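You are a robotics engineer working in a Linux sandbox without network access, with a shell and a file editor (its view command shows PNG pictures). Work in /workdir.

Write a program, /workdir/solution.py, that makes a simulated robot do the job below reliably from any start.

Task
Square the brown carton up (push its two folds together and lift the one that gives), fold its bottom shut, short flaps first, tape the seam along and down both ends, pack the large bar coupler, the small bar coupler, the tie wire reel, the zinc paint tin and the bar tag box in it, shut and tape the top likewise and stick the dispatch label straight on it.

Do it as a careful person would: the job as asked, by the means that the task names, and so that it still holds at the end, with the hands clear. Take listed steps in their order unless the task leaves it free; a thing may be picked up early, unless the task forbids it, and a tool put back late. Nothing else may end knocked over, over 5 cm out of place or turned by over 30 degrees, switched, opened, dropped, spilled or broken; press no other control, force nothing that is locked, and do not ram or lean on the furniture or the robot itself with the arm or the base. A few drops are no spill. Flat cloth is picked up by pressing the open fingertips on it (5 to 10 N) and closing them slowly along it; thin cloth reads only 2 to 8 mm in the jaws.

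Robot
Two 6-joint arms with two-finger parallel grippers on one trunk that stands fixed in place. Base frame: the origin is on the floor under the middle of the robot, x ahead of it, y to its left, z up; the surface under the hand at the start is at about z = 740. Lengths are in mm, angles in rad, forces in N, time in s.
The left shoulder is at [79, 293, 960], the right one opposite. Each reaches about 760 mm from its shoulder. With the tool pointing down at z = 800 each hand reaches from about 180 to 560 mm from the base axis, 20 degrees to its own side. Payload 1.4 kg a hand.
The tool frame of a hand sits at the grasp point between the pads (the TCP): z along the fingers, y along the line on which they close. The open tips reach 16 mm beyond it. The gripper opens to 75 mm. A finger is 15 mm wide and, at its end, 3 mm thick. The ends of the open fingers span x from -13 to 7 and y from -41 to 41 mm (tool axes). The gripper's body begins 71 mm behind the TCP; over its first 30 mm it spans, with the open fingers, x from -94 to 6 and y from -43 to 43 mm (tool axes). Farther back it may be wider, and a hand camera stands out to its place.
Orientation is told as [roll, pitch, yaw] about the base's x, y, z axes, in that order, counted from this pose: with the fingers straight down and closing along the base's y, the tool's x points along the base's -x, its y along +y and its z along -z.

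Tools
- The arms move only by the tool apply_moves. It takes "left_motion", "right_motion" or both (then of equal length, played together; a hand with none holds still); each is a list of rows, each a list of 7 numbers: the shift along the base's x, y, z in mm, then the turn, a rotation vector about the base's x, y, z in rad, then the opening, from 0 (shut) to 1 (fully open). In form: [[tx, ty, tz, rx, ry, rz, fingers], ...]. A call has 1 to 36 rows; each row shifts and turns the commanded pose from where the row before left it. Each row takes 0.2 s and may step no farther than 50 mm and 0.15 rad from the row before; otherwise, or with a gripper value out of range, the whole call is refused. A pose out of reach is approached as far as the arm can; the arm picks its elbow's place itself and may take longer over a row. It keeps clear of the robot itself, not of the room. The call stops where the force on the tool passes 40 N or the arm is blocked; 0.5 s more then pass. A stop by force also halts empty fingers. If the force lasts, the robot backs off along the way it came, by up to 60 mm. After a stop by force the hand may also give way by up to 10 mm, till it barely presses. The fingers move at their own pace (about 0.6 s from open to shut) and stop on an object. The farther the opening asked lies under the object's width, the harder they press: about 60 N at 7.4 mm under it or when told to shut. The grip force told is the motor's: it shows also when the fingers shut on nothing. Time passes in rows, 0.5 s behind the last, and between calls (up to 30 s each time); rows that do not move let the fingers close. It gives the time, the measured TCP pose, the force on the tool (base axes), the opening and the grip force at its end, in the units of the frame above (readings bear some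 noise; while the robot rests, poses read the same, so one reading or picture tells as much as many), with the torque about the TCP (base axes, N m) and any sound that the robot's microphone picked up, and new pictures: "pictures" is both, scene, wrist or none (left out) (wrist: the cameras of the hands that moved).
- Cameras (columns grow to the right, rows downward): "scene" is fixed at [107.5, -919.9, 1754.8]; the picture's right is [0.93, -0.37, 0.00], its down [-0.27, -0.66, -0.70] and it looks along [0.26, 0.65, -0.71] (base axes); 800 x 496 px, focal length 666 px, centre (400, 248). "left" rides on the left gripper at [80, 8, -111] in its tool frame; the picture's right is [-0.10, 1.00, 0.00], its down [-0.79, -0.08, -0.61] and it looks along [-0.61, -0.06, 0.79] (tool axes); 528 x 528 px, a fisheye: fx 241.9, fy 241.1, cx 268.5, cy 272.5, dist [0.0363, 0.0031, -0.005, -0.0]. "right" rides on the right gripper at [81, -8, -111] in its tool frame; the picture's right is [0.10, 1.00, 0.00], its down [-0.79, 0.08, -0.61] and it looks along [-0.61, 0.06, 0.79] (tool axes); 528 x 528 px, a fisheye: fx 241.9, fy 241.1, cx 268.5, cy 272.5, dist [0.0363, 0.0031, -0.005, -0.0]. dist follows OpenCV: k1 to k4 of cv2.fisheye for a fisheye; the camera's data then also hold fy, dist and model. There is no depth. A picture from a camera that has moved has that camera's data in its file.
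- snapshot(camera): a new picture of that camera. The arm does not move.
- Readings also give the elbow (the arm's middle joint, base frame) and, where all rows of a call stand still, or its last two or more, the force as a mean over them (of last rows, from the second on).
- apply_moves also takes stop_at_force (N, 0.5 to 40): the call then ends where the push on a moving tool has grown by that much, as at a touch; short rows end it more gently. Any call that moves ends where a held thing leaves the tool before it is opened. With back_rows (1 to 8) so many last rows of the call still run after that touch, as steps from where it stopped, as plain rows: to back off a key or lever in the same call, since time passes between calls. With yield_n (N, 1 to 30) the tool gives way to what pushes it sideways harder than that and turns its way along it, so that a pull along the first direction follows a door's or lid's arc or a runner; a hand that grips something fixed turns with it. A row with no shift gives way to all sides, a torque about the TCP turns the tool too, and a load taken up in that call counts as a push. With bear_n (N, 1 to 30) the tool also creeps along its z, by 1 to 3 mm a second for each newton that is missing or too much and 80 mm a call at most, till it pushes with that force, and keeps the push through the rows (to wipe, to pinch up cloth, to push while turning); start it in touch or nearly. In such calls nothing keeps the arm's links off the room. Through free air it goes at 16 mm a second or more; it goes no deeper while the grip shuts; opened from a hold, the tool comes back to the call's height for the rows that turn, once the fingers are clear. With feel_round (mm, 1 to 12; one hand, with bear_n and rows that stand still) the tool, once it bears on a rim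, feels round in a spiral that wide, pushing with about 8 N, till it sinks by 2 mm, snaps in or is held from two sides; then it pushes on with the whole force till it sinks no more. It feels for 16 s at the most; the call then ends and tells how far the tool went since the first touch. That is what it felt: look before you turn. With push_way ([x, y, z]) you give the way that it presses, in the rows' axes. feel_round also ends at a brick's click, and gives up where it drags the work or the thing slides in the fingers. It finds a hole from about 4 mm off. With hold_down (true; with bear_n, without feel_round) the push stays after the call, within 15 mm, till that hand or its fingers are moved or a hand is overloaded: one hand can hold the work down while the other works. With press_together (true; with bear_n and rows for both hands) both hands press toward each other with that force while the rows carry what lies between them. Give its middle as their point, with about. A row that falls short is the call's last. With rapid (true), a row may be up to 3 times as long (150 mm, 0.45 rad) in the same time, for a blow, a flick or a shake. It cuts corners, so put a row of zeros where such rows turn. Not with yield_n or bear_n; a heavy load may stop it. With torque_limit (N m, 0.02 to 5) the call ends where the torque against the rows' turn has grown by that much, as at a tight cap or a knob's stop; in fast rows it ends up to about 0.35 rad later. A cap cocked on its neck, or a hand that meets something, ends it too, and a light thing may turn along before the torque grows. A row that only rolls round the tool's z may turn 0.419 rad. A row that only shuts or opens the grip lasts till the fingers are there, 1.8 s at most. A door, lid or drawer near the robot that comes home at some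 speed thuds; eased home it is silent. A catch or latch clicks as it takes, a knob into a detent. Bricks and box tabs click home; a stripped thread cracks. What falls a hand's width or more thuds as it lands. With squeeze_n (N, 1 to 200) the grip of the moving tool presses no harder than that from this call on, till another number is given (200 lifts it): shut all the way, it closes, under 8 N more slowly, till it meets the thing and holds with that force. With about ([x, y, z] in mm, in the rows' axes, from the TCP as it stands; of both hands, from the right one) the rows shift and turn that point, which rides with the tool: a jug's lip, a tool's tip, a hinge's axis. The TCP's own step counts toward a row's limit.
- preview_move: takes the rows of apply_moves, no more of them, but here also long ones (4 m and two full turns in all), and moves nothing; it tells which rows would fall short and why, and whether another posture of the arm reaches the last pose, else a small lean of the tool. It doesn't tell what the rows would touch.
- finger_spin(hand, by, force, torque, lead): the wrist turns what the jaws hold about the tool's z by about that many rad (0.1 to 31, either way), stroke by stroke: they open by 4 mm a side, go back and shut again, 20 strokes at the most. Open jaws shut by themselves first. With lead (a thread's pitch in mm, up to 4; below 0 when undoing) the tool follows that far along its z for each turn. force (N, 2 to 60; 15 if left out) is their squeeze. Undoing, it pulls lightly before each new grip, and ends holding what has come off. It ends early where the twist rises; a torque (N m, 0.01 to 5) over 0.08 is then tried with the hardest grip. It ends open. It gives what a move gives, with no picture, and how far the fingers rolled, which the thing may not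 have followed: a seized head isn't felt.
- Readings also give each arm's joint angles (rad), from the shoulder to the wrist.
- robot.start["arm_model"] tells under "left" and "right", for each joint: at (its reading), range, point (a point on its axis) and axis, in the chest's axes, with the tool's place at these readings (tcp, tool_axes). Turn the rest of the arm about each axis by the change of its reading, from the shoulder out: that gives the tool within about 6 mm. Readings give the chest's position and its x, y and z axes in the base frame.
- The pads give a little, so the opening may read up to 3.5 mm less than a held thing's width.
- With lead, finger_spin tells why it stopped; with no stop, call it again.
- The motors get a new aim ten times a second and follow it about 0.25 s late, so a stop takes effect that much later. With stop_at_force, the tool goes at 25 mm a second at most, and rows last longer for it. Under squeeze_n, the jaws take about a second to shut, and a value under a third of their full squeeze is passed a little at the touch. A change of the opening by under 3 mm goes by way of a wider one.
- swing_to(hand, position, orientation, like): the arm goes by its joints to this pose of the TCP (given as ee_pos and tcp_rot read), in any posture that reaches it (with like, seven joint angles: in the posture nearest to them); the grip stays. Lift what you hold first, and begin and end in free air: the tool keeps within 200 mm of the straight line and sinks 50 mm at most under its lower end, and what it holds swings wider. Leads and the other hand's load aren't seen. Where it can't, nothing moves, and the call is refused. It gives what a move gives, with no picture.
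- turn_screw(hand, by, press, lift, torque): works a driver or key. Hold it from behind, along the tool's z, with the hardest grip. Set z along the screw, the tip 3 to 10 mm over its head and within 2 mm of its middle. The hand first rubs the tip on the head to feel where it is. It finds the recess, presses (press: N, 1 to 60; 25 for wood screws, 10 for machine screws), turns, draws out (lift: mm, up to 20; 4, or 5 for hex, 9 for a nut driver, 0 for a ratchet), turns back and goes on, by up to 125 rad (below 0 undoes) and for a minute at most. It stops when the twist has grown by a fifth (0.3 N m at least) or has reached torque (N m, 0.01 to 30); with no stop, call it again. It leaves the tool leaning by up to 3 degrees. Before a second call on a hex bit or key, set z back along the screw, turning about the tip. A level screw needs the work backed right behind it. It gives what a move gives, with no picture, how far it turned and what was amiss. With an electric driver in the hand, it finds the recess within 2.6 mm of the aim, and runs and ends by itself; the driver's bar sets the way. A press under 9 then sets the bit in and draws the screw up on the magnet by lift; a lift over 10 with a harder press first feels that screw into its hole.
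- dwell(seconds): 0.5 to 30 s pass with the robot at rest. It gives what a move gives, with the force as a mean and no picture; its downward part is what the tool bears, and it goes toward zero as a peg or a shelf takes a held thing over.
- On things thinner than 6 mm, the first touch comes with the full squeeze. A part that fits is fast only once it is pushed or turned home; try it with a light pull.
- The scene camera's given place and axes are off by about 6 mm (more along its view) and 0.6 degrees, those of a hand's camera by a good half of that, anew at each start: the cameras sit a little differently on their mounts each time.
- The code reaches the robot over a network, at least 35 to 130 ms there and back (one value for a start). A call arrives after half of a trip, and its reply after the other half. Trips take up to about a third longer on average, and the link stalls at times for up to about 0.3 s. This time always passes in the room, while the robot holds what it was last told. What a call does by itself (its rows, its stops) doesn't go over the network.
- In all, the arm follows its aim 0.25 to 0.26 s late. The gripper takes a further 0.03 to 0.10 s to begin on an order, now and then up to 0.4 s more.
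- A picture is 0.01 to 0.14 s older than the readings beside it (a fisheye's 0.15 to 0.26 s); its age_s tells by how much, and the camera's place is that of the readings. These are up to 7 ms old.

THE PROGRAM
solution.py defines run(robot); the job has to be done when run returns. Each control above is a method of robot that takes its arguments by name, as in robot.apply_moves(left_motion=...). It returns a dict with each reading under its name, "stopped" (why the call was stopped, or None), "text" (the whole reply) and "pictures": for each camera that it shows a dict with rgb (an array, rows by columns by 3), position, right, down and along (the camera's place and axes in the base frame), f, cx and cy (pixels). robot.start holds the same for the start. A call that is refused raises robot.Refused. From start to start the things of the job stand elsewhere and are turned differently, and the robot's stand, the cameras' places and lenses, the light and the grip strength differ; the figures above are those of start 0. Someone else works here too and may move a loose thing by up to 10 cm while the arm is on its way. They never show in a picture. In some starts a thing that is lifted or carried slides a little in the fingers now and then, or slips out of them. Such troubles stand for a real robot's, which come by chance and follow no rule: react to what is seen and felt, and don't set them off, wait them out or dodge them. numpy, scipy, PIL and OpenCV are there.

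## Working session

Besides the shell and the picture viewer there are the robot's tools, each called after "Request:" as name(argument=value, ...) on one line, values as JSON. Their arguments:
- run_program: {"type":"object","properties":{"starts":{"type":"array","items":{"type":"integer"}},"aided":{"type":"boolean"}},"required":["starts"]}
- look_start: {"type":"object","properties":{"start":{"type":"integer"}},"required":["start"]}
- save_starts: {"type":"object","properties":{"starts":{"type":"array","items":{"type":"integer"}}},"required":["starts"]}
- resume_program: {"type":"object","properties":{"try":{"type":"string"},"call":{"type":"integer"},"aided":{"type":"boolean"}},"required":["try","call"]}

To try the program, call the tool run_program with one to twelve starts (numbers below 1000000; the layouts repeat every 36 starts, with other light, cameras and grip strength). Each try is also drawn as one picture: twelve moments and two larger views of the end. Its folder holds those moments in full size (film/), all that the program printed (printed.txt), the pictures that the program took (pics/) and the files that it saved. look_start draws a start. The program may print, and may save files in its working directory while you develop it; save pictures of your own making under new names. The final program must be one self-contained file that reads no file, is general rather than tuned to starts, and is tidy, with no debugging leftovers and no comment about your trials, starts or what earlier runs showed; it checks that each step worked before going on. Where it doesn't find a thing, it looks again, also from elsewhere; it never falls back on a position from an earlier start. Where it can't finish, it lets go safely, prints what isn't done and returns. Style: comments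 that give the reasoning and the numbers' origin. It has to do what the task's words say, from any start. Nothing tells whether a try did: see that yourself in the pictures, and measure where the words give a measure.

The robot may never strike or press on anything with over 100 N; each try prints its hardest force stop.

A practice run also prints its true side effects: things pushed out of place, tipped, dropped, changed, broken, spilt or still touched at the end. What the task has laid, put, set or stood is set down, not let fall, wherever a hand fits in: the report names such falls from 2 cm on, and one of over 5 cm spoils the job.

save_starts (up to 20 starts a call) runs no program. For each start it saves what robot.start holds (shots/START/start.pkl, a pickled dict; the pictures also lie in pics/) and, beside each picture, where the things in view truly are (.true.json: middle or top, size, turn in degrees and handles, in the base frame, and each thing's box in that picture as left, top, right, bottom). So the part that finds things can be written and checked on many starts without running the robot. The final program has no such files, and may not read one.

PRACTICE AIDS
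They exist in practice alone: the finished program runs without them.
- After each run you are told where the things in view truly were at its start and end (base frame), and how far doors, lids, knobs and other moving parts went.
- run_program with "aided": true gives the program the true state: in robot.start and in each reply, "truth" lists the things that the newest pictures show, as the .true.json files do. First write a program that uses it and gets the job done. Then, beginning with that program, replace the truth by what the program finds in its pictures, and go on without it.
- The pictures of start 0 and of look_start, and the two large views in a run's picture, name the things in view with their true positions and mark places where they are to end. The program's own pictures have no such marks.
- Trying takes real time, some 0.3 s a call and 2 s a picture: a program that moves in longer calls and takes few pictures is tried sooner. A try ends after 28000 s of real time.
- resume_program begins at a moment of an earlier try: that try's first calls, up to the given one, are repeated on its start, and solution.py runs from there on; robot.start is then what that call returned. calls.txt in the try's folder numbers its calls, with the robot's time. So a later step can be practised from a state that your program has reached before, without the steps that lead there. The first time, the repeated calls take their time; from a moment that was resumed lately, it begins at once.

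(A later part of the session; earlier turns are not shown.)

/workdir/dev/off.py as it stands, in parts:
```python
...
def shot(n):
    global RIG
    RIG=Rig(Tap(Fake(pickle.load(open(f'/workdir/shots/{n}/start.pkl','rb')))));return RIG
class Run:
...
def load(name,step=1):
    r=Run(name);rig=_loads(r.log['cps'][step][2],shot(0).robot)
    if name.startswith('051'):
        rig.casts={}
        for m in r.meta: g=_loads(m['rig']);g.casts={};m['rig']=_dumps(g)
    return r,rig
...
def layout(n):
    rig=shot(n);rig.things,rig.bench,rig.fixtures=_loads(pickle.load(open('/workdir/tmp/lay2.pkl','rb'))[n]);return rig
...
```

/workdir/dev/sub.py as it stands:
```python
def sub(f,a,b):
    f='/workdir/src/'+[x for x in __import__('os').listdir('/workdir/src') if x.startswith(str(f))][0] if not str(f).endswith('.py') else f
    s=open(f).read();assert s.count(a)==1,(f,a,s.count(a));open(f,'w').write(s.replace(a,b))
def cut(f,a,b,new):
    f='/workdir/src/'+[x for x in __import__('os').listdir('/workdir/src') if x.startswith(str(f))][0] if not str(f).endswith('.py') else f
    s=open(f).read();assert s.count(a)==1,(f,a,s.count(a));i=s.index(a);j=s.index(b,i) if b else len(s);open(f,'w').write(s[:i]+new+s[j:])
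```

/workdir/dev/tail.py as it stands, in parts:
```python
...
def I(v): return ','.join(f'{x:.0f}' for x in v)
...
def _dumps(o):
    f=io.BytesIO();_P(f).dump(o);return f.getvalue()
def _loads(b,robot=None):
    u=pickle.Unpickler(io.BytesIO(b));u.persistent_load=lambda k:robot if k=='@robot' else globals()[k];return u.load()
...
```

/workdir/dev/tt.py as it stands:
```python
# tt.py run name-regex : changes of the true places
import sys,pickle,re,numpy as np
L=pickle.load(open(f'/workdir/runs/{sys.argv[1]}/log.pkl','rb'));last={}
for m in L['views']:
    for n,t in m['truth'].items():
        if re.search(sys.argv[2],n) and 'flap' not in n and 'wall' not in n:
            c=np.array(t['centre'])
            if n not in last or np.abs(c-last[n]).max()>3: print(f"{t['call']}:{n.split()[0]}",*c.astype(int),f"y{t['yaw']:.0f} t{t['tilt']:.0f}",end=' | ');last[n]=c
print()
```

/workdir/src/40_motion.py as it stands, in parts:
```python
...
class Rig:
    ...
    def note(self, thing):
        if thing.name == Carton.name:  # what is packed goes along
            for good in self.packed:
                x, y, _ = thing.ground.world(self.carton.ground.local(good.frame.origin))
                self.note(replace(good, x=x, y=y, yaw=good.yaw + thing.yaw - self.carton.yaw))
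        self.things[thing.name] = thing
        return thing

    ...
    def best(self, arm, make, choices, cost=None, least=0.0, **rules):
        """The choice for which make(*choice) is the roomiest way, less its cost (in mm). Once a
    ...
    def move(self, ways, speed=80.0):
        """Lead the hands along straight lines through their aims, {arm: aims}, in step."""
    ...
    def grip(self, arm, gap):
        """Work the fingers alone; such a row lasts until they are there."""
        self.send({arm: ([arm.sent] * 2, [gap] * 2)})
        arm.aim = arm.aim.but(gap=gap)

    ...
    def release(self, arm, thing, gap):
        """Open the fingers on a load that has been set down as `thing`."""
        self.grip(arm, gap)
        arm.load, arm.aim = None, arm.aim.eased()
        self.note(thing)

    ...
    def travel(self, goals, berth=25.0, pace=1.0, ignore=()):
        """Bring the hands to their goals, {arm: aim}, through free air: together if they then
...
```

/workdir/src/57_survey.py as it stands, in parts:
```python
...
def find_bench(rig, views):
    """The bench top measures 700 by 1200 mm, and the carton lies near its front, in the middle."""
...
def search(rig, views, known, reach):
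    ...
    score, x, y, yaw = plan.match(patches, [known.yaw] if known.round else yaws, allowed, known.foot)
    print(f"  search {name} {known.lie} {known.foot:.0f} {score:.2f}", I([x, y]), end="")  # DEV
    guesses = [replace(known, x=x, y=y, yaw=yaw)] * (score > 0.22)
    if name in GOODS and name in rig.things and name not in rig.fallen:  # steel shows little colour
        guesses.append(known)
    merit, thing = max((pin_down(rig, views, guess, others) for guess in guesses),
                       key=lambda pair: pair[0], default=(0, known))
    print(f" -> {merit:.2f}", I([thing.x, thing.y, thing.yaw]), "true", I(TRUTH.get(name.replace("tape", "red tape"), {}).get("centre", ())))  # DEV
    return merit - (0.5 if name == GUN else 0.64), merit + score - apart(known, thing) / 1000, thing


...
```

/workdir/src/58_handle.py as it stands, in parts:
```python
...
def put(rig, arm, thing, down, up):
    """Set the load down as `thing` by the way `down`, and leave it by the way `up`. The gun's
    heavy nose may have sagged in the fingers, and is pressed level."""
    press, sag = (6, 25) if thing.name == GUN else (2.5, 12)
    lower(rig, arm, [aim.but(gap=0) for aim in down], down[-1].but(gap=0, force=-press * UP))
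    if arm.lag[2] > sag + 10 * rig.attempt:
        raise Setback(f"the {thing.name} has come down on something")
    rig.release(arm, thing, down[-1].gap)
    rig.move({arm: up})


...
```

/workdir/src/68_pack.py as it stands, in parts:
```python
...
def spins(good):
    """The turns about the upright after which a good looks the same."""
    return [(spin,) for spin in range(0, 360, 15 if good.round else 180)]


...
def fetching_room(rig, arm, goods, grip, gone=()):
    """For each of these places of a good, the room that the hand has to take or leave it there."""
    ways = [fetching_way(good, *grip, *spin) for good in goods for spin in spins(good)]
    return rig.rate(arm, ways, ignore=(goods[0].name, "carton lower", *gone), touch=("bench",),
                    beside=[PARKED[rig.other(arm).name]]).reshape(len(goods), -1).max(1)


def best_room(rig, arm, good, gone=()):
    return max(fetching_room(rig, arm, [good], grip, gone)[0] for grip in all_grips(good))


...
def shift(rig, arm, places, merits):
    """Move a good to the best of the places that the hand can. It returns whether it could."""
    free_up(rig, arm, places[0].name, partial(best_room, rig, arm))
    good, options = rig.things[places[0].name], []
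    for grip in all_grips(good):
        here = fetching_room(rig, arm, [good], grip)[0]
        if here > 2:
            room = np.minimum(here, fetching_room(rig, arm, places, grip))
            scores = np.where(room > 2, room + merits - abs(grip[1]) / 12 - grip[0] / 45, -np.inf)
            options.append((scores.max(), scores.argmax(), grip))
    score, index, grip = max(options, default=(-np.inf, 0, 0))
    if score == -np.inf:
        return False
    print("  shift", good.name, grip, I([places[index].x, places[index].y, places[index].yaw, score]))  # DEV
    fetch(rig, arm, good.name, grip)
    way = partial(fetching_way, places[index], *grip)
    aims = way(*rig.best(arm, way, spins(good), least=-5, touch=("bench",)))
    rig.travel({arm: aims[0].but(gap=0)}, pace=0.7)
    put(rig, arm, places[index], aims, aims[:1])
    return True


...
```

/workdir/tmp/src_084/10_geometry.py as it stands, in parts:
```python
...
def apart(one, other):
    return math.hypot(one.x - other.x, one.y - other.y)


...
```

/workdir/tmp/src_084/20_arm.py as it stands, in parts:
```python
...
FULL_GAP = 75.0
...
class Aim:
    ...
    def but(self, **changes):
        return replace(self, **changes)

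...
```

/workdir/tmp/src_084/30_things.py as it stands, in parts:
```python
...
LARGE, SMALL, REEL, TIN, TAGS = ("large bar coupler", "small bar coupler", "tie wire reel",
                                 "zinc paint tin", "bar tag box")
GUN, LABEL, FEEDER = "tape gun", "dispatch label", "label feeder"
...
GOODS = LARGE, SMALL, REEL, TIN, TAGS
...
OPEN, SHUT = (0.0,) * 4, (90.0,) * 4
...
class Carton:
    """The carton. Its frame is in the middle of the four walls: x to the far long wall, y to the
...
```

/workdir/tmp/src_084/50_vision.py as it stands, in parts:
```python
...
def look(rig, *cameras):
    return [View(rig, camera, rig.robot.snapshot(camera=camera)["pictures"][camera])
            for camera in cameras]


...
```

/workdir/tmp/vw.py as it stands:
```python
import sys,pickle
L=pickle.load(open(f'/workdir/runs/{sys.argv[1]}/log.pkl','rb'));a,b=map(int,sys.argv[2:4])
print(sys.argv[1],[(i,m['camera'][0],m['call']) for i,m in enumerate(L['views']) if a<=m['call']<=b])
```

```bash
cd /workdir; grep -v "^  search\|^   \*\*" runs/088_start23/out.txt | grep -v "^ *[0-9]* *move\|lag" | cut -c1-200 | head -70; cat dev/stubs.py; sed -n 1,60p dev/off.py
```

```text
== 0 find the things call 0 t 0.0 pics 0 cpu 0 wall 0
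== 1 square the carton up call 35 t 43.8 pics 25 cpu 15 wall 129
  slide (-20, 0, 10)
  match 0.96 1.00 315 404,-189,-18,2,0,0
  match 0.96 1.00 331 408,-170,-16,2,0,0
  slide (-20, 0, 10)
  match 0.96 1.00 330 408,-169,-16,2,0,0
  match 0.96 0.99 361 412,-153,-15,2,0,0
  slide (0, 0, 10)
  match 0.95 1.00 330 413,-152,-15,2,0,0
  match 0.96 0.95 333 423,-134,-10,2,0,0
square the carton up: the left hand has no room (-3 mm at best)
SETBACK 65 the left hand has no room (-3 mm at best) ['square_up:1976', 'line_up:1735', 'best:731']
      truth 358,-33,-10,0 bbf=0? fbf=0 lbf=0 rbf=-0? btf=0? ftf=0? ltf=0 rtf=-0? bw=178 lw=2 rw=2
  match 0.92 1.00 102 423,-133,-10,2,0,0
  slide (-20, -15, 5)
  match 0.96 0.98 320 422,-135,-10,2,0,0
  match 0.95 0.96 341 425,-128,-10,2,0,0
  slide (0, -15, 10)
  match 0.96 0.97 321 425,-128,-10,2,0,0
  match 0.96 0.95 348 438,-139,-7,2,0,0
  slide (0, -15, 10)
  match 0.96 0.96 323 439,-139,-7,2,0,0
  match 0.96 0.97 351 448,-146,-4,2,0,0
square the carton up: the left hand has no room (-2 mm at best)
SETBACK 103 the left hand has no room (-2 mm at best) ['square_up:1976', 'line_up:1735', 'best:731']
      truth 373,-54,-3,0 bbf=0? fbf=0 lbf=0 rbf=-0 btf=0? ftf=0? ltf=0? rtf=-0? bw=178 lw=2 rw=2
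  match 0.94 1.00 117 449,-146,-4,2,0,0
  slide (-20, 0, 5)
  match 0.96 0.99 329 448,-147,-4,2,0,0
  match 0.95 0.98 365 443,-141,-6,2,0,0
  slide (-20, 0, 5)
  match 0.95 0.95 348 443,-141,-6,2,0,0
  match 0.95 0.96 378 435,-134,-9,2,0,0
  slide (0, -15, 10)
  match 0.96 0.97 319 435,-134,-9,2,0,0
  match 0.96 0.97 349 444,-141,-6,2,0,0
square the carton up: the left hand has no room (-5 mm at best)
SETBACK 141 the left hand has no room (-5 mm at best) ['square_up:1976', 'line_up:1735', 'best:731']
      truth 372,-47,-5,0 bbf=0? fbf=-0 lbf=0 rbf=-0 btf=0 ftf=0? ltf=0? rtf=-0? bw=178 lw=2 rw=2
  match 0.92 1.00 113 445,-141,-6,2,0,0
  slide (-20, 0, 5)
  match 0.96 0.98 318 444,-141,-6,2,0,0
  match 0.95 0.95 345 438,-135,-9,2,0,0
  slide (0, -15, 10)
  match 0.95 0.96 345 439,-136,-8,2,0,0
  match 0.95 0.97 376 450,-144,-5,2,0,0
  slide (-20, 0, 5)
  match 0.97 0.95 303 451,-144,-5,2,0,0
  match 0.96 0.95 306 446,-140,-7,2,0,0
square the carton up: the left hand has no room (-10 mm at best)
SETBACK 179 the left hand has no room (-10 mm at best) ['square_up:1976', 'line_up:1735', 'best:731']
      truth 374,-45,-6,0 bbf=0? fbf=0 lbf=0 rbf=-0 btf=0? ftf=0? ltf=0? rtf=-0 bw=178 lw=2 rw=2
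  match 0.92 1.00 114 446,-140,-7,2,0,0
  slide (0, -15, 10)
  match 0.96 0.98 317 445,-140,-7,2,0,0
  match 0.95 0.97 348 457,-149,-4,2,0,0
  slide (-20, 0, 5)
  match 0.96 0.97 294 458,-148,-3,2,0,0
  match 0.96 0.95 292 448,-141,-7,2,0,0
  slide (0, -15, 10)
  match 0.97 0.97 300 448,-141,-7,2,0,0
  match 0.95 0.96 295 447,-139,-7,2,0,0
square the carton up: the left hand has no room (-10 mm at best)
SETBACK 217 the left hand has no room (-10 mm at best) ['square_up:1976', 'line_up:1735', 'best:731']
      truth 377,-42,-7,0 bbf=0? fbf=0 lbf=0 rbf=-0? btf=0 ftf=0? ltf=0? rtf=-0 bw=178 lw=2 rw=2
  match 0.92 1.00 113 448,-139,-7,2,0,0
  slide (-20, -15, 10)
  match 0.96 0.96 306 447,-139,-7,2,0,0
  match 0.95 0.96 325 448,-140,-7,2,0,0
peek=lambda *a:None
_g=Rig.grasp
def _g2(s,arm,thing,width,*a,**k):
    s.grip=lambda arm,gap,**o:(setattr(arm,'gap',width),setattr(arm,'aim',arm.aim.but(gap=0)));_g(s,arm,thing,width,*a,**k);del s.grip
Rig.grasp=_g2
check_gun=check_tape=lambda rig:None
Arm.lag=property(lambda s:ZERO)
search=lambda *a:(-1,0,None);TRUTH['inside top']=dict(centre=0,yaw=0)
fit_label=lambda views,frame,*a:frame
_t=Rig.take
def _t2(s,reply):
    g=[a.gap for a in s.arms];_t(s,reply)
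    for a,x in zip(s.arms,g):
        if a.load and a.gap<10: a.gap=x
Rig.take=_t2
def find_fallen(rig,name):
    c=sys._getframe(1).f_locals.get('choice');t=rig.things[name];rig.fallen=[]
    if c: rig.note(replace(t.changed((*c[0],0)),lie=FLAT if t.lie>ON_BACK else t.lie))
def at_view(name,i):
    global RIG
    rig=Run(name).rig(i);f=rig.robot._r
    for a in rig.arms:
        p=Posture(a.side,a.sent[None]);f.o[a.name+'_ee_pos']=p.tcp[0];f.o[a.name+'_tcp_rot']=Rotation.from_matrix(p.axes[0]@DOWNWARD).as_euler('xyz')
    RIG=rig;rig.attempt=0;return rig
"""offline helpers: exec(open('/workdir/dev/off.py').read())"""
import os; os.environ['OPENBLAS_NUM_THREADS']='1'
import glob,json
from PIL import Image
for _f in sorted(glob.glob('/workdir/src/*.py'))+['/workdir/dev/tail.py']: exec(compile(open(_f).read(),_f,'exec'))
LIMIT=1e9
class Fake:
    class Refused(Exception): pass
    def __init__(s,start): s.start=dict(start); s.o={k:v for k,v in start.items() if k not in('pictures','arm_model')}; s.o['time_s']=0
    def apply_moves(s,**k):
        o=dict(s.o);n=0
        for h in('left','right'):
            p=np.array(o[h+'_ee_pos']);R=Rotation.from_euler('xyz',o[h+'_tcp_rot']).as_matrix()
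            for r in k.get(h+'_motion',[]):
                assert norm(r[:3])<50 and norm(r[3:6])<0.15,r
                p=p+r[:3];R=rotation(r[3:6])@R;o[h+'_finger_gap']=r[6]*75;n=len(k[h+'_motion'])
            o[h+'_ee_pos']=p;o[h+'_tcp_rot']=Rotation.from_matrix(R).as_euler('xyz')
        o['time_s']=round(o['time_s']+n*.2+.6,1);s.o=o;return o
    def snapshot(s,camera): return {'pictures':{camera:s.start['pictures'][camera]}}
    def dwell(s,seconds): return s.o
    def swing_to(s,**k): return s.o
def shot(n):
    global RIG
    RIG=Rig(Tap(Fake(pickle.load(open(f'/workdir/shots/{n}/start.pkl','rb')))));return RIG
class Run:
    def __init__(s,name):
        s.dir=f'/workdir/runs/{name}';s.log=pickle.load(open(s.dir+'/log.pkl','rb'));s.meta=s.log['views'];s.files={}
        for c in('left','right','scene'):
            fs=sorted(glob.glob(f'{s.dir}/pics/*_{c}.png'),key=lambda f:int(os.path.basename(f).split('_')[0]));ms=[i for i,m in enumerate(s.meta) if m['camera']==c]
            s.files.update(zip(ms,fs[len(fs)-len(ms):]))
    def rig(s,i): return _loads(s.meta[i]['rig'],shot(0).robot)
    def view(s,i,rig=None):
        f=s.files[i];p=json.load(open(f.replace('.png','.json')));p['rgb']=np.array(Image.open(f).convert('RGB'))
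        assert int(p['rgb'][::7,::7].sum())==s.meta[i]['sum'],f
        r=_loads(s.meta[i]['rig']);v=View.__new__(View);_vi(v,r,s.meta[i]['camera'],p)
        if rig: v.place(rig)
        v.index=i;return v
def draw(view,prisms,others=(),im=None,col=(255,0,255),spacing=6):
    im=view.rgb.copy() if im is None else im
    for u in view.outline(prisms,others,spacing)[2]: im[int(round(u[1])),int(round(u[0]))]=col
    return im
def mont(ims,cols,w,names=None,out='/workdir/tmp/a.png'):
    ims=[cv2.resize(i,(w,int(i.shape[0]*w/i.shape[1])),interpolation=cv2.INTER_AREA) for i in ims];h=max(i.shape[0] for i in ims)
    M=np.full((h*((len(ims)-1)//cols+1),w*cols,3),255,np.uint8)
    for k,i in enumerate(ims):
        if names: cv2.putText(i,str(names[k]),(2,12),0,.45,(255,255,0))
        M[k//cols*h:k//cols*h+i.shape[0],k%cols*w:k%cols*w+w]=i
    Image.fromarray(M).save(out)
def true_thing(T,name):
    t=T.get(name)
    if not t: return None
    off={LARGE:90,SMALL:90,TAGS:0,REEL:0,TIN:0,FEEDER:-90,LABEL:-90,GUN:0}[name]
    return Thing(name,t['centre'][0],t['centre'][1],t['yaw']+off,t['foot_top_z'][0])
def crop(v,p,mm,im=None,out=120):
    u=v.project(p);h=mm*v.lens['f']/norm(p-v.frame.origin);k=out/2/h
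    return cv2.warpAffine(v.rgb if im is None else im,np.array([[k,0,out/2-k*u[0]],[0,k,out/2-k*u[1]]]),(out,out),flags=cv2.INTER_CUBIC),(lambda px:(px-u)*k+out/2)
def cropdraw(v,prisms,mm,out=120,others=(),spacing=8,centre=None):
    im,f=crop(v,prisms[0].frame.origin if centre is None else centre,mm,out=out)
    for u in f(v.outline(prisms,others,spacing)[2]): cv2.circle(im,(int(round(u[0])),int(round(u[1]))),1 if out>150 else 0,(255,0,255),-1)
    return im
```

```bash
cd /workdir; dev/v 088_start23 "== 1" 34; python3 tmp/vw.py 088_start23 35 55; cat dev/sh.py | head -30
```

```text
== 1 square the carton up call 35 t 43.8 pics 25 cpu 15 wall 129
slide (-20, 0, 10)
match 0.96 1.00 315 404,-189,-18,2,0,0
match 0.96 1.00 331 408,-170,-16,2,0,0
slide (-20, 0, 10)
match 0.96 1.00 330 408,-169,-16,2,0,0
match 0.96 0.99 361 412,-153,-15,2,0,0
slide (0, 0, 10)
match 0.95 1.00 330 413,-152,-15,2,0,0
match 0.96 0.95 333 423,-134,-10,2,0,0
SETBACK 65 the left hand has no room (-3 mm at best) [square_up:1976, line_up:1735, best:731]
65  l at 431,63,803 lag -1,0,-1 -0,0,-0 F 0,-0,-1 gap 0.0
65  r at 392,-370,803 lag -1,-1,-1 0,0,-0 F 1,1,-1 gap 0.0
truth 358,-33,-10,0 bbf=0? fbf=0 lbf=0 rbf=-0? btf=0? ftf=0? ltf=0 rtf=-0?
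match 0.92 1.00 102 423,-133,-10,2,0,0
slide (-20, -15, 5)
match 0.96 0.98 320 422,-135,-10,2,0,0
match 0.95 0.96 341 425,-128,-10,2,0,0
slide (0, -15, 10)
match 0.96 0.97 321 425,-128,-10,2,0,0
match 0.96 0.95 348 438,-139,-7,2,0,0
slide (0, -15, 10)
match 0.96 0.96 323 439,-139,-7,2,0,0
match 0.96 0.97 351 448,-146,-4,2,0,0
SETBACK 103 the left hand has no room (-2 mm at best) [square_up:1976, line_up:1735, best:731]
103  l at 427,62,804 lag 1,-1,0 0,0,-0 F -0,-0,-1 gap 0.0
103  r at 448,-371,802 lag -1,-1,-2 -0,0,0 F -0,0,-0 gap 0.0
truth 373,-54,-3,0 bbf=0? fbf=0 lbf=0 rbf=-0 btf=0? ftf=0? ltf=0? rtf=-0?
match 0.94 1.00 117 449,-146,-4,2,0,0
slide (-20, 0, 5)
match 0.96 0.99 329 448,-147,-4,2,0,0
match 0.95 0.98 365 443,-141,-6,2,0,0
slide (-20, 0, 5)
match 0.95 0.95 348 443,-141,-6,2,0,0
match 0.95 0.96 378 435,-134,-9,2,0,0
088_start23 [(24, 's', 35), (25, 'l', 37), (26, 'r', 38), (27, 's', 39), (28, 'l', 43), (29, 'r', 44), (30, 's', 45), (31, 'l', 47), (32, 'r', 48), (33, 's', 49), (34, 'l', 53), (35, 'r', 54), (36, 's', 55)]
# sh.py run width cols view... | cA-B[cams] for calls
exec(open('/workdir/dev/off.py').read())
r=Run(sys.argv[1]);ids=[]
for a in sys.argv[4:]:
    m=re.match(r'c(\d+)-(\d+)([lrs]*)',a)
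    ids+=[i for i,v in enumerate(r.meta) if int(m[1])<=v['call']<=int(m[2]) and v['camera'][0] in (m[3] or 'lrs')] if m else [int(a)]
mont([np.array(Image.open(r.files[i]).convert('RGB')) for i in ids],int(sys.argv[3]),int(sys.argv[2]),[f"{i}@{r.meta[i]['call']}" for i in ids])
```

```bash
cd /workdir; python3 dev/sh.py 088_start23 500 3 25 26 27 28 29 30; cat > tmp/t8.py <<'E'
exec(open('/workdir/dev/off.py').read())
r=Run('088_start23');print(r.log.keys())
for c in r.log['calls'][36:44]: print(c)
E
python3 tmp/t8.py | cut -c1-400; sed -n 36,46p runs/088_start23/calls.txt | cut -c1-200
```

```text
dict_keys(['cps', 'views', 'fric', 'truth'])
36 61.6 s apply_moves
37 61.7 s snapshot
38 61.9 s snapshot
39 62.0 s snapshot
40 64.7 s apply_moves
41 68.5 s apply_moves
42 70.2 s apply_moves
43 70.3 s snapshot
44 70.5 s snapshot
45 70.6 s snapshot
46 74.6 s apply_movesTraceback (most recent call last):
  File "/workdir/tmp/t8.py", line 3, in <module>
    for c in r.log['calls'][36:44]: print(c)
             ~~~~~^^^^^^^^^
KeyError: 'calls'
```

View /workdir/tmp/a.png

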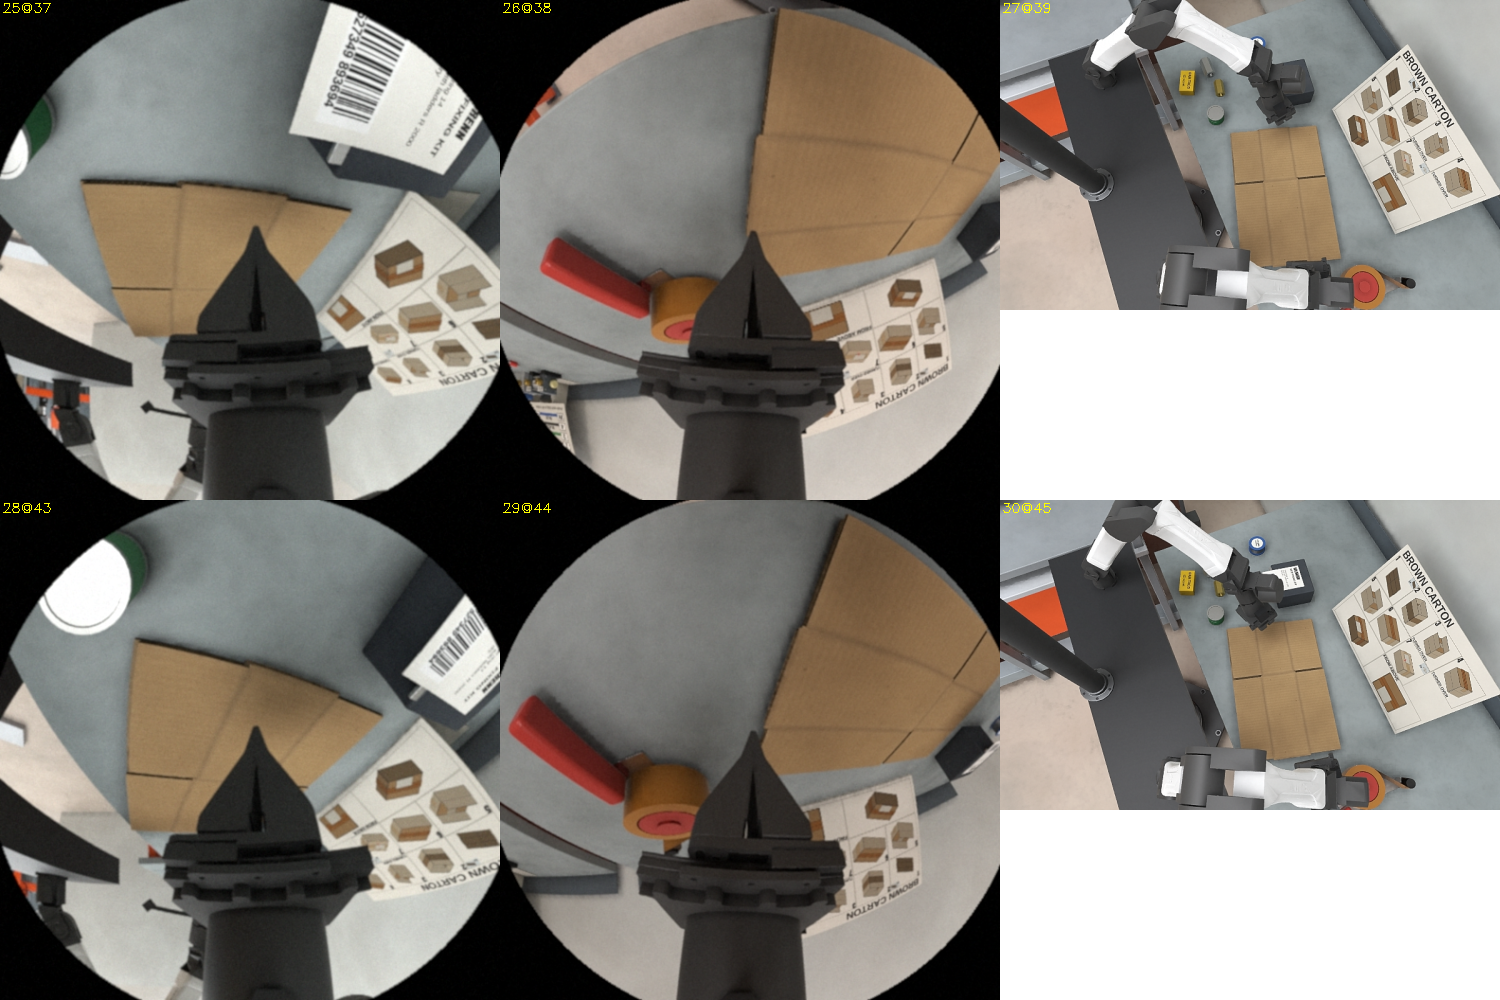

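```bash
cd /workdir; grep -v "^  search\|^   \*\*\|^  match" runs/088_start16/out.txt | grep -v "lag" | cut -c1-160 | head -40; python3 dev/tt.py 088_start16 "reel|feeder" | head; python3 tmp/vw.py 088_start16 0 3;  python3 tmp/vw.py 088_start16 330 345
```

```text
== 0 find the things call 0 t 0.0 pics 0 cpu 0 wall 0
== 1 square the carton up call 35 t 41.1 pics 25 cpu 17 wall 132
== 2 stand it with its bottom up call 54 t 90.9 pics 31 cpu 19 wall 206
  place 10 0,440,-137,6
  carry dict_values([(70, 60, 15, 30), (70, 70, 5, -60)])
== 3 fold the bottom in call 65 t 109.8 pics 37 cpu 25 wall 247
  short dict_values([(65, 30, 15), (90, 30, 82)])
      truth 430,-135,5,90 bbf=0 fbf=0 lbf=164 rbf=167 btf=0? ftf=0 ltf=0 rtf=-0 bw=92 lw=88 rw=88
  long far (0, 82)
      truth 424,-138,2,90 bbf=82 fbf=0 lbf=89 rbf=102 btf=0? ftf=1 ltf=0 rtf=-0 bw=91 lw=89 rw=89
== 4 tape the bottom call 88 t 156.3 pics 47 cpu 34 wall 349
      truth 424,-138,2,90 bbf=41 fbf=0 lbf=87 rbf=89 btf=0? ftf=0? ltf=0 rtf=-0 bw=91 lw=89 rw=89
  long near (0, 82)
      truth 424,-135,3,90 bbf=41 fbf=83 lbf=90 rbf=89 btf=0? ftf=0 ltf=0? rtf=-0 bw=92 lw=88 rw=88
      truth 424,-136,3,90 bbf=41 fbf=42 lbf=89 rbf=89 btf=0? ftf=0? ltf=0 rtf=-0 bw=92? lw=88 rw=88
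  move gun (180, 30) 13
  grasp tape gun 21.8 of 20
  gun 0
  grasp tape gun 22.0 of 20
  shut (30, 40)
  in hand [ 0.7 -0.6  0.1] 0.825
  steady 19 -19,38,-50,62,-52
  roller -4,-140,4
  roller 2,-110,72
  roller 2,-74,66
  roller -2,140,42
  roller 1,171,18
  move gun (180, 30) 13
  grasp tape gun 21.8 of 20
  gun back 0,-0
== 5 turn the carton over call 188 t 351.0 pics 70 cpu 55 wall 733
  place 10 0,440,-137,6
  carry dict_values([(70, 70, 15, -150), (80, 80, 15, -120)])
  place 10 0,460,-137,6
  carry dict_values([(70, 70, 25, -180), (80, 70, 15, -90)])
== 6 pack the large bar coupler call 211 t 390.2 pics 82 cpu 62 wall 820
  shift large bar coupler (0, 0) 360,100,60,40
  grasp large bar coupler 36.8 of 37
  grasp large bar coupler 59.8 of 60
  stow large bar coupler 8 -13,-96,0,91,35,-5,5,14
1:tie 694 -44 755 y-109 t0 | 5:label 681 70 777 y-90 t0 | 
088_start16 [(0, 's', 1), (1, 'l', 2), (2, 'r', 3)]
088_start16 [(133, 's', 330), (134, 'l', 331), (135, 'r', 332), (136, 's', 333)]
```

```bash
cd /workdir; grep -A60 "== 8 pack" runs/088_start16/out.txt | grep -v "^  search\|^   \*\*\|^  match" | grep -v "lag" | cut -c1-160 | head -20; python3 dev/sh.py 088_start16 700 2 0 133; cat > tmp/t9.py <<'E'
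exec(open('/workdir/dev/off.py').read())
import json
for n in range(36):
    T={}
    for f in glob.glob(f'/workdir/shots/{n}/pics/*.true.json'):
        d=json.load(open(f))
        for t in (d if isinstance(d,list) else d.get('things',d)): 
            T[t['name']]=t
    if n==0: print(list(T), T['tie wire reel'])
    break
E
python3 tmp/t9.py | cut -c1-600; grep -n "def layout" -A16 dev/off.py
```

```text
== 8 pack the tie wire reel call 273 t 512.0 pics 92 cpu 72 wall 1021
pack the tie wire reel: the left hand cannot get at the tie wire reel
SETBACK 274 the left hand cannot get at the tie wire reel ['pack:2923', 'take_up:2907', 'pass_on:2891', 'shift:2784', 'free_up:1829', 'shove:1801']
      truth 446,-134,6,90 bbf=90? fbf=90? lbf=90? rbf=90? btf=1 ftf=1 ltf=1? rtf=1 bw=92? lw=88? rw=88?
pack the tie wire reel: the left hand cannot get at the tie wire reel
SETBACK 282 the left hand cannot get at the tie wire reel ['pack:2923', 'take_up:2907', 'pass_on:2891', 'shift:2784', 'free_up:1829', 'shove:1801']
      truth 446,-134,6,90 bbf=90? fbf=90? lbf=90? rbf=90? btf=1 ftf=1 ltf=1? rtf=1 bw=92? lw=88? rw=88?
pack the tie wire reel: the left hand cannot get at the tie wire reel
SETBACK 290 the left hand cannot get at the tie wire reel ['pack:2923', 'take_up:2907', 'pass_on:2891', 'shift:2784', 'free_up:1829', 'shove:1801']
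      truth 446,-134,6,90 bbf=90? fbf=90? lbf=90? rbf=90? btf=1 ftf=1 ltf=1? rtf=1 bw=92? lw=88? rw=88?
pack the tie wire reel: the left hand cannot get at the tie wire reel
SETBACK 298 the left hand cannot get at the tie wire reel ['pack:2923', 'take_up:2907', 'pass_on:2891', 'shift:2784', 'free_up:1829', 'shove:1801']
      truth 446,-134,6,90 bbf=90? fbf=90? lbf=90? rbf=90? btf=1 ftf=1 ltf=1? rtf=1 bw=92? lw=88? rw=88?
pack the tie wire reel: the left hand cannot get at the tie wire reel
SETBACK 306 the left hand cannot get at the tie wire reel ['pack:2923', 'take_up:2907', 'pass_on:2891', 'shift:2784', 'free_up:1829', 'shove:1801']
      truth 446,-134,6,90 bbf=90? fbf=90? lbf=90? rbf=90? btf=1 ftf=1 ltf=1? rtf=1 bw=92? lw=88? rw=88?
pack the tie wire reel: the left hand cannot get at the tie wire reel
SETBACK 314 the left hand cannot get at the tie wire reel ['pack:2923', 'take_up:2907', 'pass_on:2891', 'shift:2784', 'free_up:1829', 'shove:1801']
      truth 446,-134,6,90 bbf=90? fbf=90? lbf=90? rbf=90? btf=1 ftf=1 ltf=1? rtf=1 bw=92? lw=88? rw=88?
pack the tie wire reel: the left hand cannot get at the tie wire reel
['brown carton', 'large bar coupler', 'brown carton inside', 'small bar coupler', 'tie wire reel', 'zinc paint tin', 'bar tag box', 'dispatch label', 'brown carton left bottom flap', 'brown carton front bottom flap', 'brown carton left wall', 'brown carton left top flap', 'brown carton front top flap', 'label feeder', 'brown carton back bottom flap', 'brown carton back wall'] {'name': 'tie wire reel', 'centre': [401.0, 97.0, 755.0], 'size': [56.0, 56.0, 30.0], 'yaw': 152.0, 'tilt': 0, 'foot_top_z': [740.0, 770.0], 'box': [186, 187, 230, 232]}
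70:def layout(n):
71-    rig=shot(n);rig.things,rig.bench,rig.fixtures=_loads(pickle.load(open('/workdir/tmp/lay2.pkl','rb'))[n]);return rig
72-def checkpoint(name,step):
73-    global RIG
74-    rig=load(name,step)[1];f=rig.robot._r
75-    for a in rig.arms:
76-        p=Posture(a.side,a.sent[None]);f.o[a.name+'_ee_pos']=p.tcp[0];f.o[a.name+'_tcp_rot']=Rotation.from_matrix(p.axes[0]@DOWNWARD).as_euler('xyz')
77-    RIG=rig;return rig
```

View /workdir/tmp/a.png

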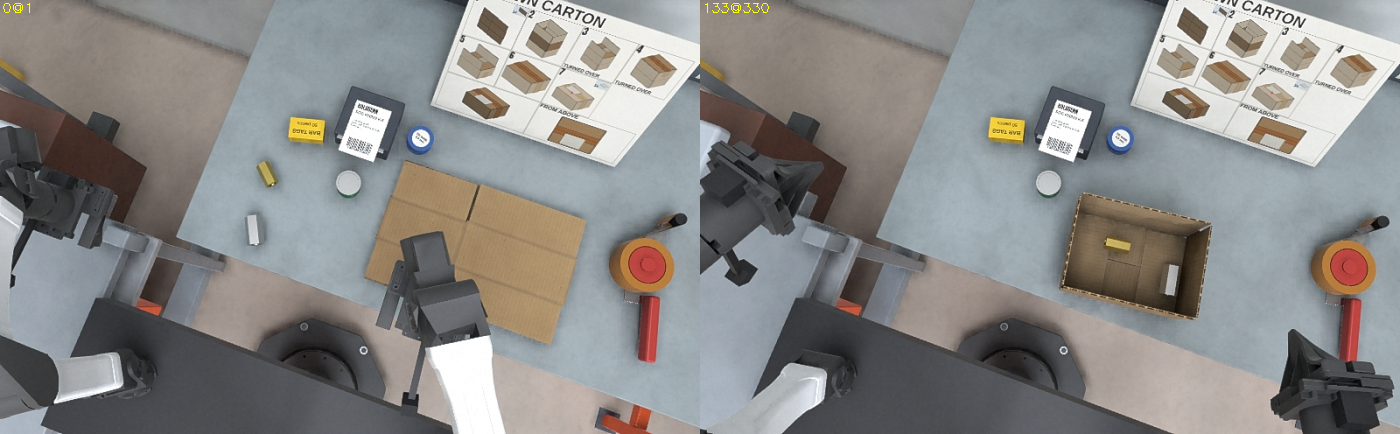

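```bash
cd /workdir; grep -l lay2 dev/* tmp/*.py 2>/dev/null; sed -n 60,70p dev/off.py; grep -n "def load" -A8 dev/tail.py; ls -t tmp/*.py | head; cat $(grep -l "dump.*lay2" dev/* tmp/*.py | head -1)
```

```text
dev/lay2.py
dev/off.py
dev/tail.py
    return im
def load(name,step=1):
    r=Run(name);rig=_loads(r.log['cps'][step][2],shot(0).robot)
    if name.startswith('051'):
        rig.casts={}
        for m in r.meta: g=_loads(m['rig']);g.casts={};m['rig']=_dumps(g)
    return r,rig
import inspect
_s=open('/workdir/src/50_vision.py').read();_s=_s[_s.index('def fit('):_s.index('def hand_cameras')]
exec(_s.replace('def fit(','def fit_size(').replace("np.array([f.axes for f in frames])","np.array([p.frame.axes*p.extent/o.extent for p,o in zip(model(trial),prisms)])"))
def layout(n):
tmp/t9.py
tmp/t8.py
tmp/t3.py
tmp/t2.py
tmp/e.py
tmp/vw.py
tmp/t1.py
tmp/t7.py
tmp/t6.py
tmp/t5.py
# approximate full layouts from the start pictures (+truth where given)
exec(open('/workdir/dev/off.py').read())
old=pickle.load(open('/workdir/tmp/lay.pkl','rb'));L={};import contextlib
for n in range(36):
    TRUTH.clear();rig=shot(n);vs=look(rig,'scene','left','right');T={}
    for f in glob.glob(f'/workdir/shots/{n}/pics/*.true.json'):
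        for t in json.load(open(f))['things']: T[t['name']]=t
    t=T['brown carton inside'];yaw=t['yaw']+90;c=vec(*t['top'])+rz(yaw)@vec(45,-85,0)
    sp=spot_flat_carton(vs);rig.note(Carton(c[0],c[1],yaw));c0=rig.carton
    S=[s for s in(sight(rig,v,45) for v in vs) if s];adjust(rig,S);rig.note(c0)
    for v in vs: v.place(rig)
    rig.bench=find_bench(rig,vs);b=rig.bench;rig.fixtures=[block('board',b.frame.child((450-b.extent[0],b.extent[1]-620,0),ry(20)).child((30,0,150)),(60,440,320))] if n else find_board(rig,vs);miss=[];err=[]
    with contextlib.redirect_stdout(io.StringIO()):
      for k in (GUN,FEEDER,TAGS,REEL,TIN,SMALL,LARGE):
        th=search(rig,vs,k,c+vec(0,-380 if k==GUN else 420,0),300);tt=true_thing(T,k)
        if th and tt and math.hypot(th.x-tt.x,th.y-tt.y)>25: err.append(k[:5])
        if tt or th: rig.note(tt or th)
        if not th: miss.append(k[:5]+('' if tt else '!'))
    b=rig.bench;g=rig.things.get(GUN);B=rig.fixtures[0] if rig.fixtures else None
    print(n,I([c0.x,c0.y,c0.yaw]),'spot',sp and I([sp.x-c0.x,sp.y-c0.y]),'edge',I(b.frame(-b.extent[0],0,0)[:1]),I(b.frame(0,b.extent[1],0)[1:2]),I([bearing(b.frame.axes[:,0])]),'board',B and I([*B.frame(-30,0,-150)[:2],bearing(B.frame.axes[:,0])]),'gun',g and I([g.x,g.y,g.yaw]),miss,err)
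    if FEEDER not in rig.things and LABEL in T: l=true_thing(T,LABEL);rig.note(Thing(FEEDER,*l.frame(-26,0,0)[:2],l.yaw))
    rig.note(Thing(GUN,*b.frame(145-b.extent[0],b.extent[1]-981,0)[:2],10+bearing(b.frame.axes[:,0]))) if not g else 0
    L[n]=_dumps((rig.things,rig.bench,rig.fixtures))
pickle.dump(L,open('/workdir/tmp/lay2.pkl','wb'))
```

```bash
cd /workdir; cat > tmp/e.py <<'E'
exec(open('/workdir/dev/sub.py').read())
sub('57',"merit + score - apart(known, thing) / 1000, thing","3 * merit + score - apart(known, thing) / 500, thing")
sub('40',"""        self.grip(arm, gap)
        arm.load, arm.aim = None""","""        self.grip(arm, min(max(gap, arm.gap + 7), FULL_GAP))
        arm.load, arm.aim = None""")
sub('58',"""    rig.move({arm: up})
""","""    rig.move({arm: [aim.but(gap=max(aim.gap, arm.aim.gap)) for aim in up]})
""")
sub('68',"""    way = partial(fetching_way, places[index], *grip)
    aims = way(*rig.best(arm, way, spins(good), least=-5, touch=("bench",)))
    rig.travel({arm: aims[0].but(gap=0)}, pace=0.7)
    put(rig, arm, places[index], aims, aims[:1])""","""    place = replace(places[index], lie=arm.load.thing.lie)  # as it was seen from close by
    way = partial(fetching_way, place, *grip)
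    aims = way(*rig.best(arm, way, spins(place), least=-5, touch=("bench",)))
    rig.travel({arm: aims[0].but(gap=0)}, pace=0.7)
    put(rig, arm, place, aims, aims[:1])""")
E
python3 tmp/e.py; grep -n "put(rig\|release(" src/*; cat > dev/lay3.py <<'E'
exec(open('/workdir/dev/off.py').read())
import contextlib
L=pickle.load(open('/workdir/tmp/lay2.pkl','rb'))
for n in range(36):
    ds=[d for d in sorted(glob.glob('/workdir/runs/*_start*')) if int(d.split('start')[1])%36==n and os.path.basename(d)>'084' and os.path.exists(d+'/log.pkl') and 1 in pickle.load(open(d+'/log.pkl','rb'))['cps']]
    if ds: rig=load(os.path.basename(ds[-1]))[1];things,fx=rig.things,rig.fixtures
    else: things,_,fx=_loads(L[n])
    rig=shot(n);vs=look(rig,'scene','left','right');rig.things=things
    with contextlib.redirect_stdout(io.StringIO()): b=find_bench(rig,vs)
    L[n]=_dumps((things,b,fx))
pickle.dump(L,open('/workdir/tmp/lay2.pkl','wb'))
E
cp tmp/lay2.pkl tmp/lay2_old.pkl; python3 dev/lay3.py; cat > tmp/t9.py <<'E'
exec(open('/workdir/dev/off.py').read())
for n in range(36):
    rig=layout(n);c=rig.carton;o=[]
    for g in rig.loose:
        gone=[x for x in GOODS if x!=g.name]
        rig.note(c);a=[best_room(rig,arm,g,gone) for arm in rig.arms]
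        rig.note(Carton(450,-135,6,False,90,OPEN,SHUT));b=[best_room(rig,arm,g,gone) for arm in rig.arms]
        if b[0]<6: o.append(f"{g.name[:5]} {I([g.x,g.y])} flat {I(a)} up {I(b)}")
    f=rig.things[FEEDER]
    print(n,I([c.x,c.y,c.yaw]),'F',I([f.x,f.y]),' | '.join(o),flush=True)
E
python3 tmp/t9.py
```

```text
src/40_motion.py:281:    def release(self, arm, thing, gap):
src/58_handle.py:51:def put(rig, arm, thing, down, up):
src/58_handle.py:58:    rig.release(arm, thing, down[-1].gap)
src/66_tape.py:190:    put(rig, right, place, aims[1:], aims[:1])
src/66_tape.py:282:    put(rig, right, place, [lifted, laid], [grip, astride.shifted(play).but(gap=grip.gap), astride, above])
src/68_pack.py:95:    put(rig, arm, place, way(place), way(place)[:1])
src/68_pack.py:117:    put(rig, arm, place, aims, aims[:1])
src/68_pack.py:244:    put(rig, right, *stowing(rig.carton, good, plan_stowing(rig, good)))
0 420,-209,4 F 568,150 
1 353,-230,-0 F 524,70 
2 410,-230,0 F 583,73 
3 360,-124,-32 F 545,167 
4 462,-232,-0 F 632,69 tie w 490,22 flat 16,17 up -3,-9
5 400,-227,-0 F 572,71 
6 497,-154,23 F 721,178 
7 404,-274,-8 F 643,65 
8 184,-435,-53 F 436,-224 bar t 590,-106 flat 10,-287 up -24,-287 | tie w 324,-150 flat 20,20 up 0,4 | zinc  366,-65 flat 20,20 up -9,-8
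9 466,-247,20 F 653,132 tie w 529,51 flat 20,20 up 2,-10
10 414,-180,0 F 582,124 
11 374,-118,1 F 593,221 
12 455,-286,31 F 636,23 
13 504,-107,-11 F 682,220 bar t 689,343 flat 5,-3120 up 5,-3120
14 367,-123,-2 F 556,199 
15 488,-211,-4 F 683,127 
16 517,-230,-0 F 689,70 bar t 641,193 flat -253,-1784 up -253,-1784 | tie w 701,-44 flat -580,-256 up -580,-256
17 404,-127,0 F 617,169 
18 199,-382,-45 F 531,-290 bar t 599,-149 flat -347,15 up -347,-14 | tie w 414,-146 flat 20,20 up -12,-6 | small 634,-94 flat -291,-9 up -291,-17 | large 353,-6 flat 20,20 up 4,-0
19 475,-173,15 F 604,186 
20 448,-103,31 F 616,247 
21 456,-226,-0 F 627,74 
22 381,-211,-6 F 568,104 
23 405,-189,-19 F 574,112 
24 470,-226,21 F 717,132 
25 435,-229,-17 F 662,116 
26 470,-258,30 F 639,112 
27 510,-80,0 F 679,212 
28 510,-230,0 F 681,71 tie w 686,-37 flat -426,-9 up -426,-17 | large 549,44 flat 20,20 up -6,-13
29 561,-289,22 F 612,12 tie w 377,-55 flat 20,20 up -10,-6
30 440,-278,-2 F 673,70 
31 534,-91,16 F 616,244 
32 392,-138,32 F 574,205 
33 337,-151,7 F 581,154 
34 460,-80,0 F 631,220 
35 458,-87,6 F 630,230 
```

```bash
cd /workdir; cat > tmp/t9.py <<'E'
exec(open('/workdir/dev/off.py').read())
for n,name in((16,REEL),(28,REEL),(16,TAGS),(18,SMALL),(18,TAGS)):
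    rig=layout(n);c=rig.carton;g=rig.things[name];gone=[x for x in GOODS if x!=g.name]
    for arm in rig.arms:
        print(n,name,arm.name,I([fetching_room(rig,arm,[g],(0,p),gone)[0] for p in (-72,-66,-60,-54,-48,-36,36,48,60)]),'no feeder/board',I([fetching_room(rig,arm,[g],(0,p),gone+[FEEDER,'board'])[0] for p in (-72,-66,-60,-54,-48,-36,36,48,60)]))
E
python3 tmp/t9.py; sed -n 1,75p src/20_arm.py
```

```text
16 tie wire reel left -192,-204,-276,-403,-580,-1018,-1061,-921,-952 no feeder/board -192,-204,-276,-403,-580,-1018,-1061,-921,-952
16 tie wire reel right -55,-39,-22,-6,-256,-667,-710,-623,-677 no feeder/board -55,-39,-22,-6,-256,-667,-710,-623,-677
28 tie wire reel left -55,-39,-33,-254,-426,-852,-898,-774,-830 no feeder/board -55,-39,-22,-254,-426,-852,-898,-774,-830
28 tie wire reel right -55,-39,-22,-6,-9,-557,-604,-509,-567 no feeder/board -55,-39,-22,-6,2,-557,-604,-509,-567
16 bar tag box left -55,-39,-22,-208,-273,-414,-253,-194,-164 no feeder/board -55,-39,-22,-208,-273,-414,-253,-194,-164
16 bar tag box right -1422,-1501,-1608,-1718,-1829,-2064,-1784,-1653,-1575 no feeder/board -1422,-1501,-1608,-1718,-1829,-2064,-1784,-1653,-1575
18 small bar coupler left -55,-39,-22,-6,-291,-710,-1156,-1179,-1213 no feeder/board -55,-39,-22,-6,-291,-710,-1156,-1179,-1213
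18 small bar coupler right -55,-39,-133,-259,-340,-517,-312,-226,-192 no feeder/board -55,-39,-133,-259,-340,-517,-312,-226,-192
18 bar tag box left -55,-39,-22,-131,-347,-766,-1221,-1235,-1256 no feeder/board -55,-39,-22,-131,-347,-766,-1221,-1235,-1256
18 bar tag box right -55,-39,-22,-6,11,15,4,-18,-39 no feeder/board -55,-39,-22,-6,11,15,4,-18,-39
# ---------------------------------------------------------------------------------------------
# The arms
# ---------------------------------------------------------------------------------------------

# Link lengths and joint ranges follow from robot.start["arm_model"].
UPPER_ARM, FOREARM, FOREARM_BEND, WRIST, HAND, CRANK = 264.0, 252.24, 0.2402, 74.0, 166.2, 44.1
JOINT_MIN = vec(-2.583, -1.535, FOREARM_BEND + 0.1, -1.535, 0.035, -2.059)
JOINT_MAX = vec(3.019, 2.059, 3.054, 1.535, 3.106, 2.059)
STIFFNESS = vec(80, 80, 80, 10, 10, 10)  # N m per rad between a joint's command and its reading
MOST_GIVE = 0.33  # rad; a hand that is truly turned by 0.4 from its command counts as blocked
DRAG = 0.0045  # rad by which friction keeps a moving joint behind its command
LINK_WEIGHTS = (14.4, 9.6, 4.6, 9.8)  # upper arm, forearm, wrist and hand; only their ratio counts
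FLEX_SHARE = vec(0, 0.3, 0.6, 1, 0, 0)  # the thinner a link, the more it bends unseen per N m
FULL_GAP = 75.0
TIP = vec(-1, 0, 16)  # the middle of the fingers' ends, in the tool frame

# What the readings do not show, and its likely size: six joint offsets, shift and tilt of the
# arm's foot, shift and tilt of the camera on the hand, and the links' flex (rad per N m).
FAULT_SPREAD = np.r_[[0.05] * 6, [8] * 3, [0.004] * 3, [2.5] * 3, [0.005] * 3, 0.0015]
USUAL_FAULTS = np.r_[np.zeros(18), 0.003]

# One finger as rows of balls: (z, thickness, radius, x of each ball), in the tool frame.
FINGER_ROWS = ((13, 3, 3.5, (-1,)), (5, 4, 4.5, (-8, 1)), (-5, 6, 5.5, (-16, -6, 4)),
               (-18, 12, 8, (-27, -12, 3)), (-34, 21, 11.5, (-41, -20, 0)),
               (-55, 30, 15, (-77, -53, -29, -5)))
FINGERS = np.array([(x, side * (thick - r), z, r, side) for z, thick, r, xs in FINGER_ROWS
                    for x in xs for side in (-1, 1)])
PAD_BALLS = 12  # so many of the first balls make up the pads, which are meant to touch things
# The rest of the hand: slide plate, crank, motor, camera rod and camera.
HAND_BODY = np.array([(x, y, -78, 15) for x in (-80, -56, -32, -8) for y in (-29, 29)]
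                     + [(-80, 0, -76, 15), (-8, 0, -76, 15), (-78, 0, -95, 14)]
                     + [(-CRANK, 0, z, 31) for z in (-105, -135, -166)]
                     + [(x, 0, -117, 9) for x in range(-4, 61, 13)] + [(85, 8, -117, 18)], float)
# The motor that stands out from the wrist, from the knuckle and in the wrist's axes.
WRIST_MOTOR = np.array([(-15, 0, -45, 36), (-62, 0, -8, 37), (-77, 0, 15, 18), (-77, 14, 3, 18),
                        (-77, -14, 3, 18)], float)
BOX_CORNERS = np.array(list(itertools.product((-1, 1), repeat=3)), float)


def headroom(axes, normal):
    """How far the shut hand, apart from its pads, keeps from a plane that its tips touch."""
    balls = np.vstack([FINGERS[PAD_BALLS:, :4], HAND_BODY])
    return ((balls[:, :3] - TIP) @ (normal @ axes) - balls[:, 3]).min() + 3


@dataclass(frozen=True)
class Aim:
    """Where the point `at` of the tool is to be, and what the hand is to exert there."""
    point: np.ndarray
    axes: np.ndarray
    gap: float = 0.0
    force: np.ndarray = field(default_factory=ZERO.copy)
    at: np.ndarray = field(default_factory=TIP.copy)
    torque: np.ndarray = field(default_factory=ZERO.copy)

    @property
    def tool(self):
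        return Frame(self.point - self.axes @ self.at, self.axes)

    def but(self, **changes):
        return replace(self, **changes)

    def shifted(self, step):
        return self.but(point=self.point + step)

    def eased(self):
        return self.but(force=ZERO, torque=ZERO)

    def back(self, distance):
        """The same pose drawn back along the fingers, without force."""
        return self.eased().shifted(-distance * self.axes[:, 2])

    def toward(self, goal, shares):
        """Aims on the straight way to `goal`."""
        start, turn = self.tool(*goal.at), turn_between(self.axes, goal.axes)
```

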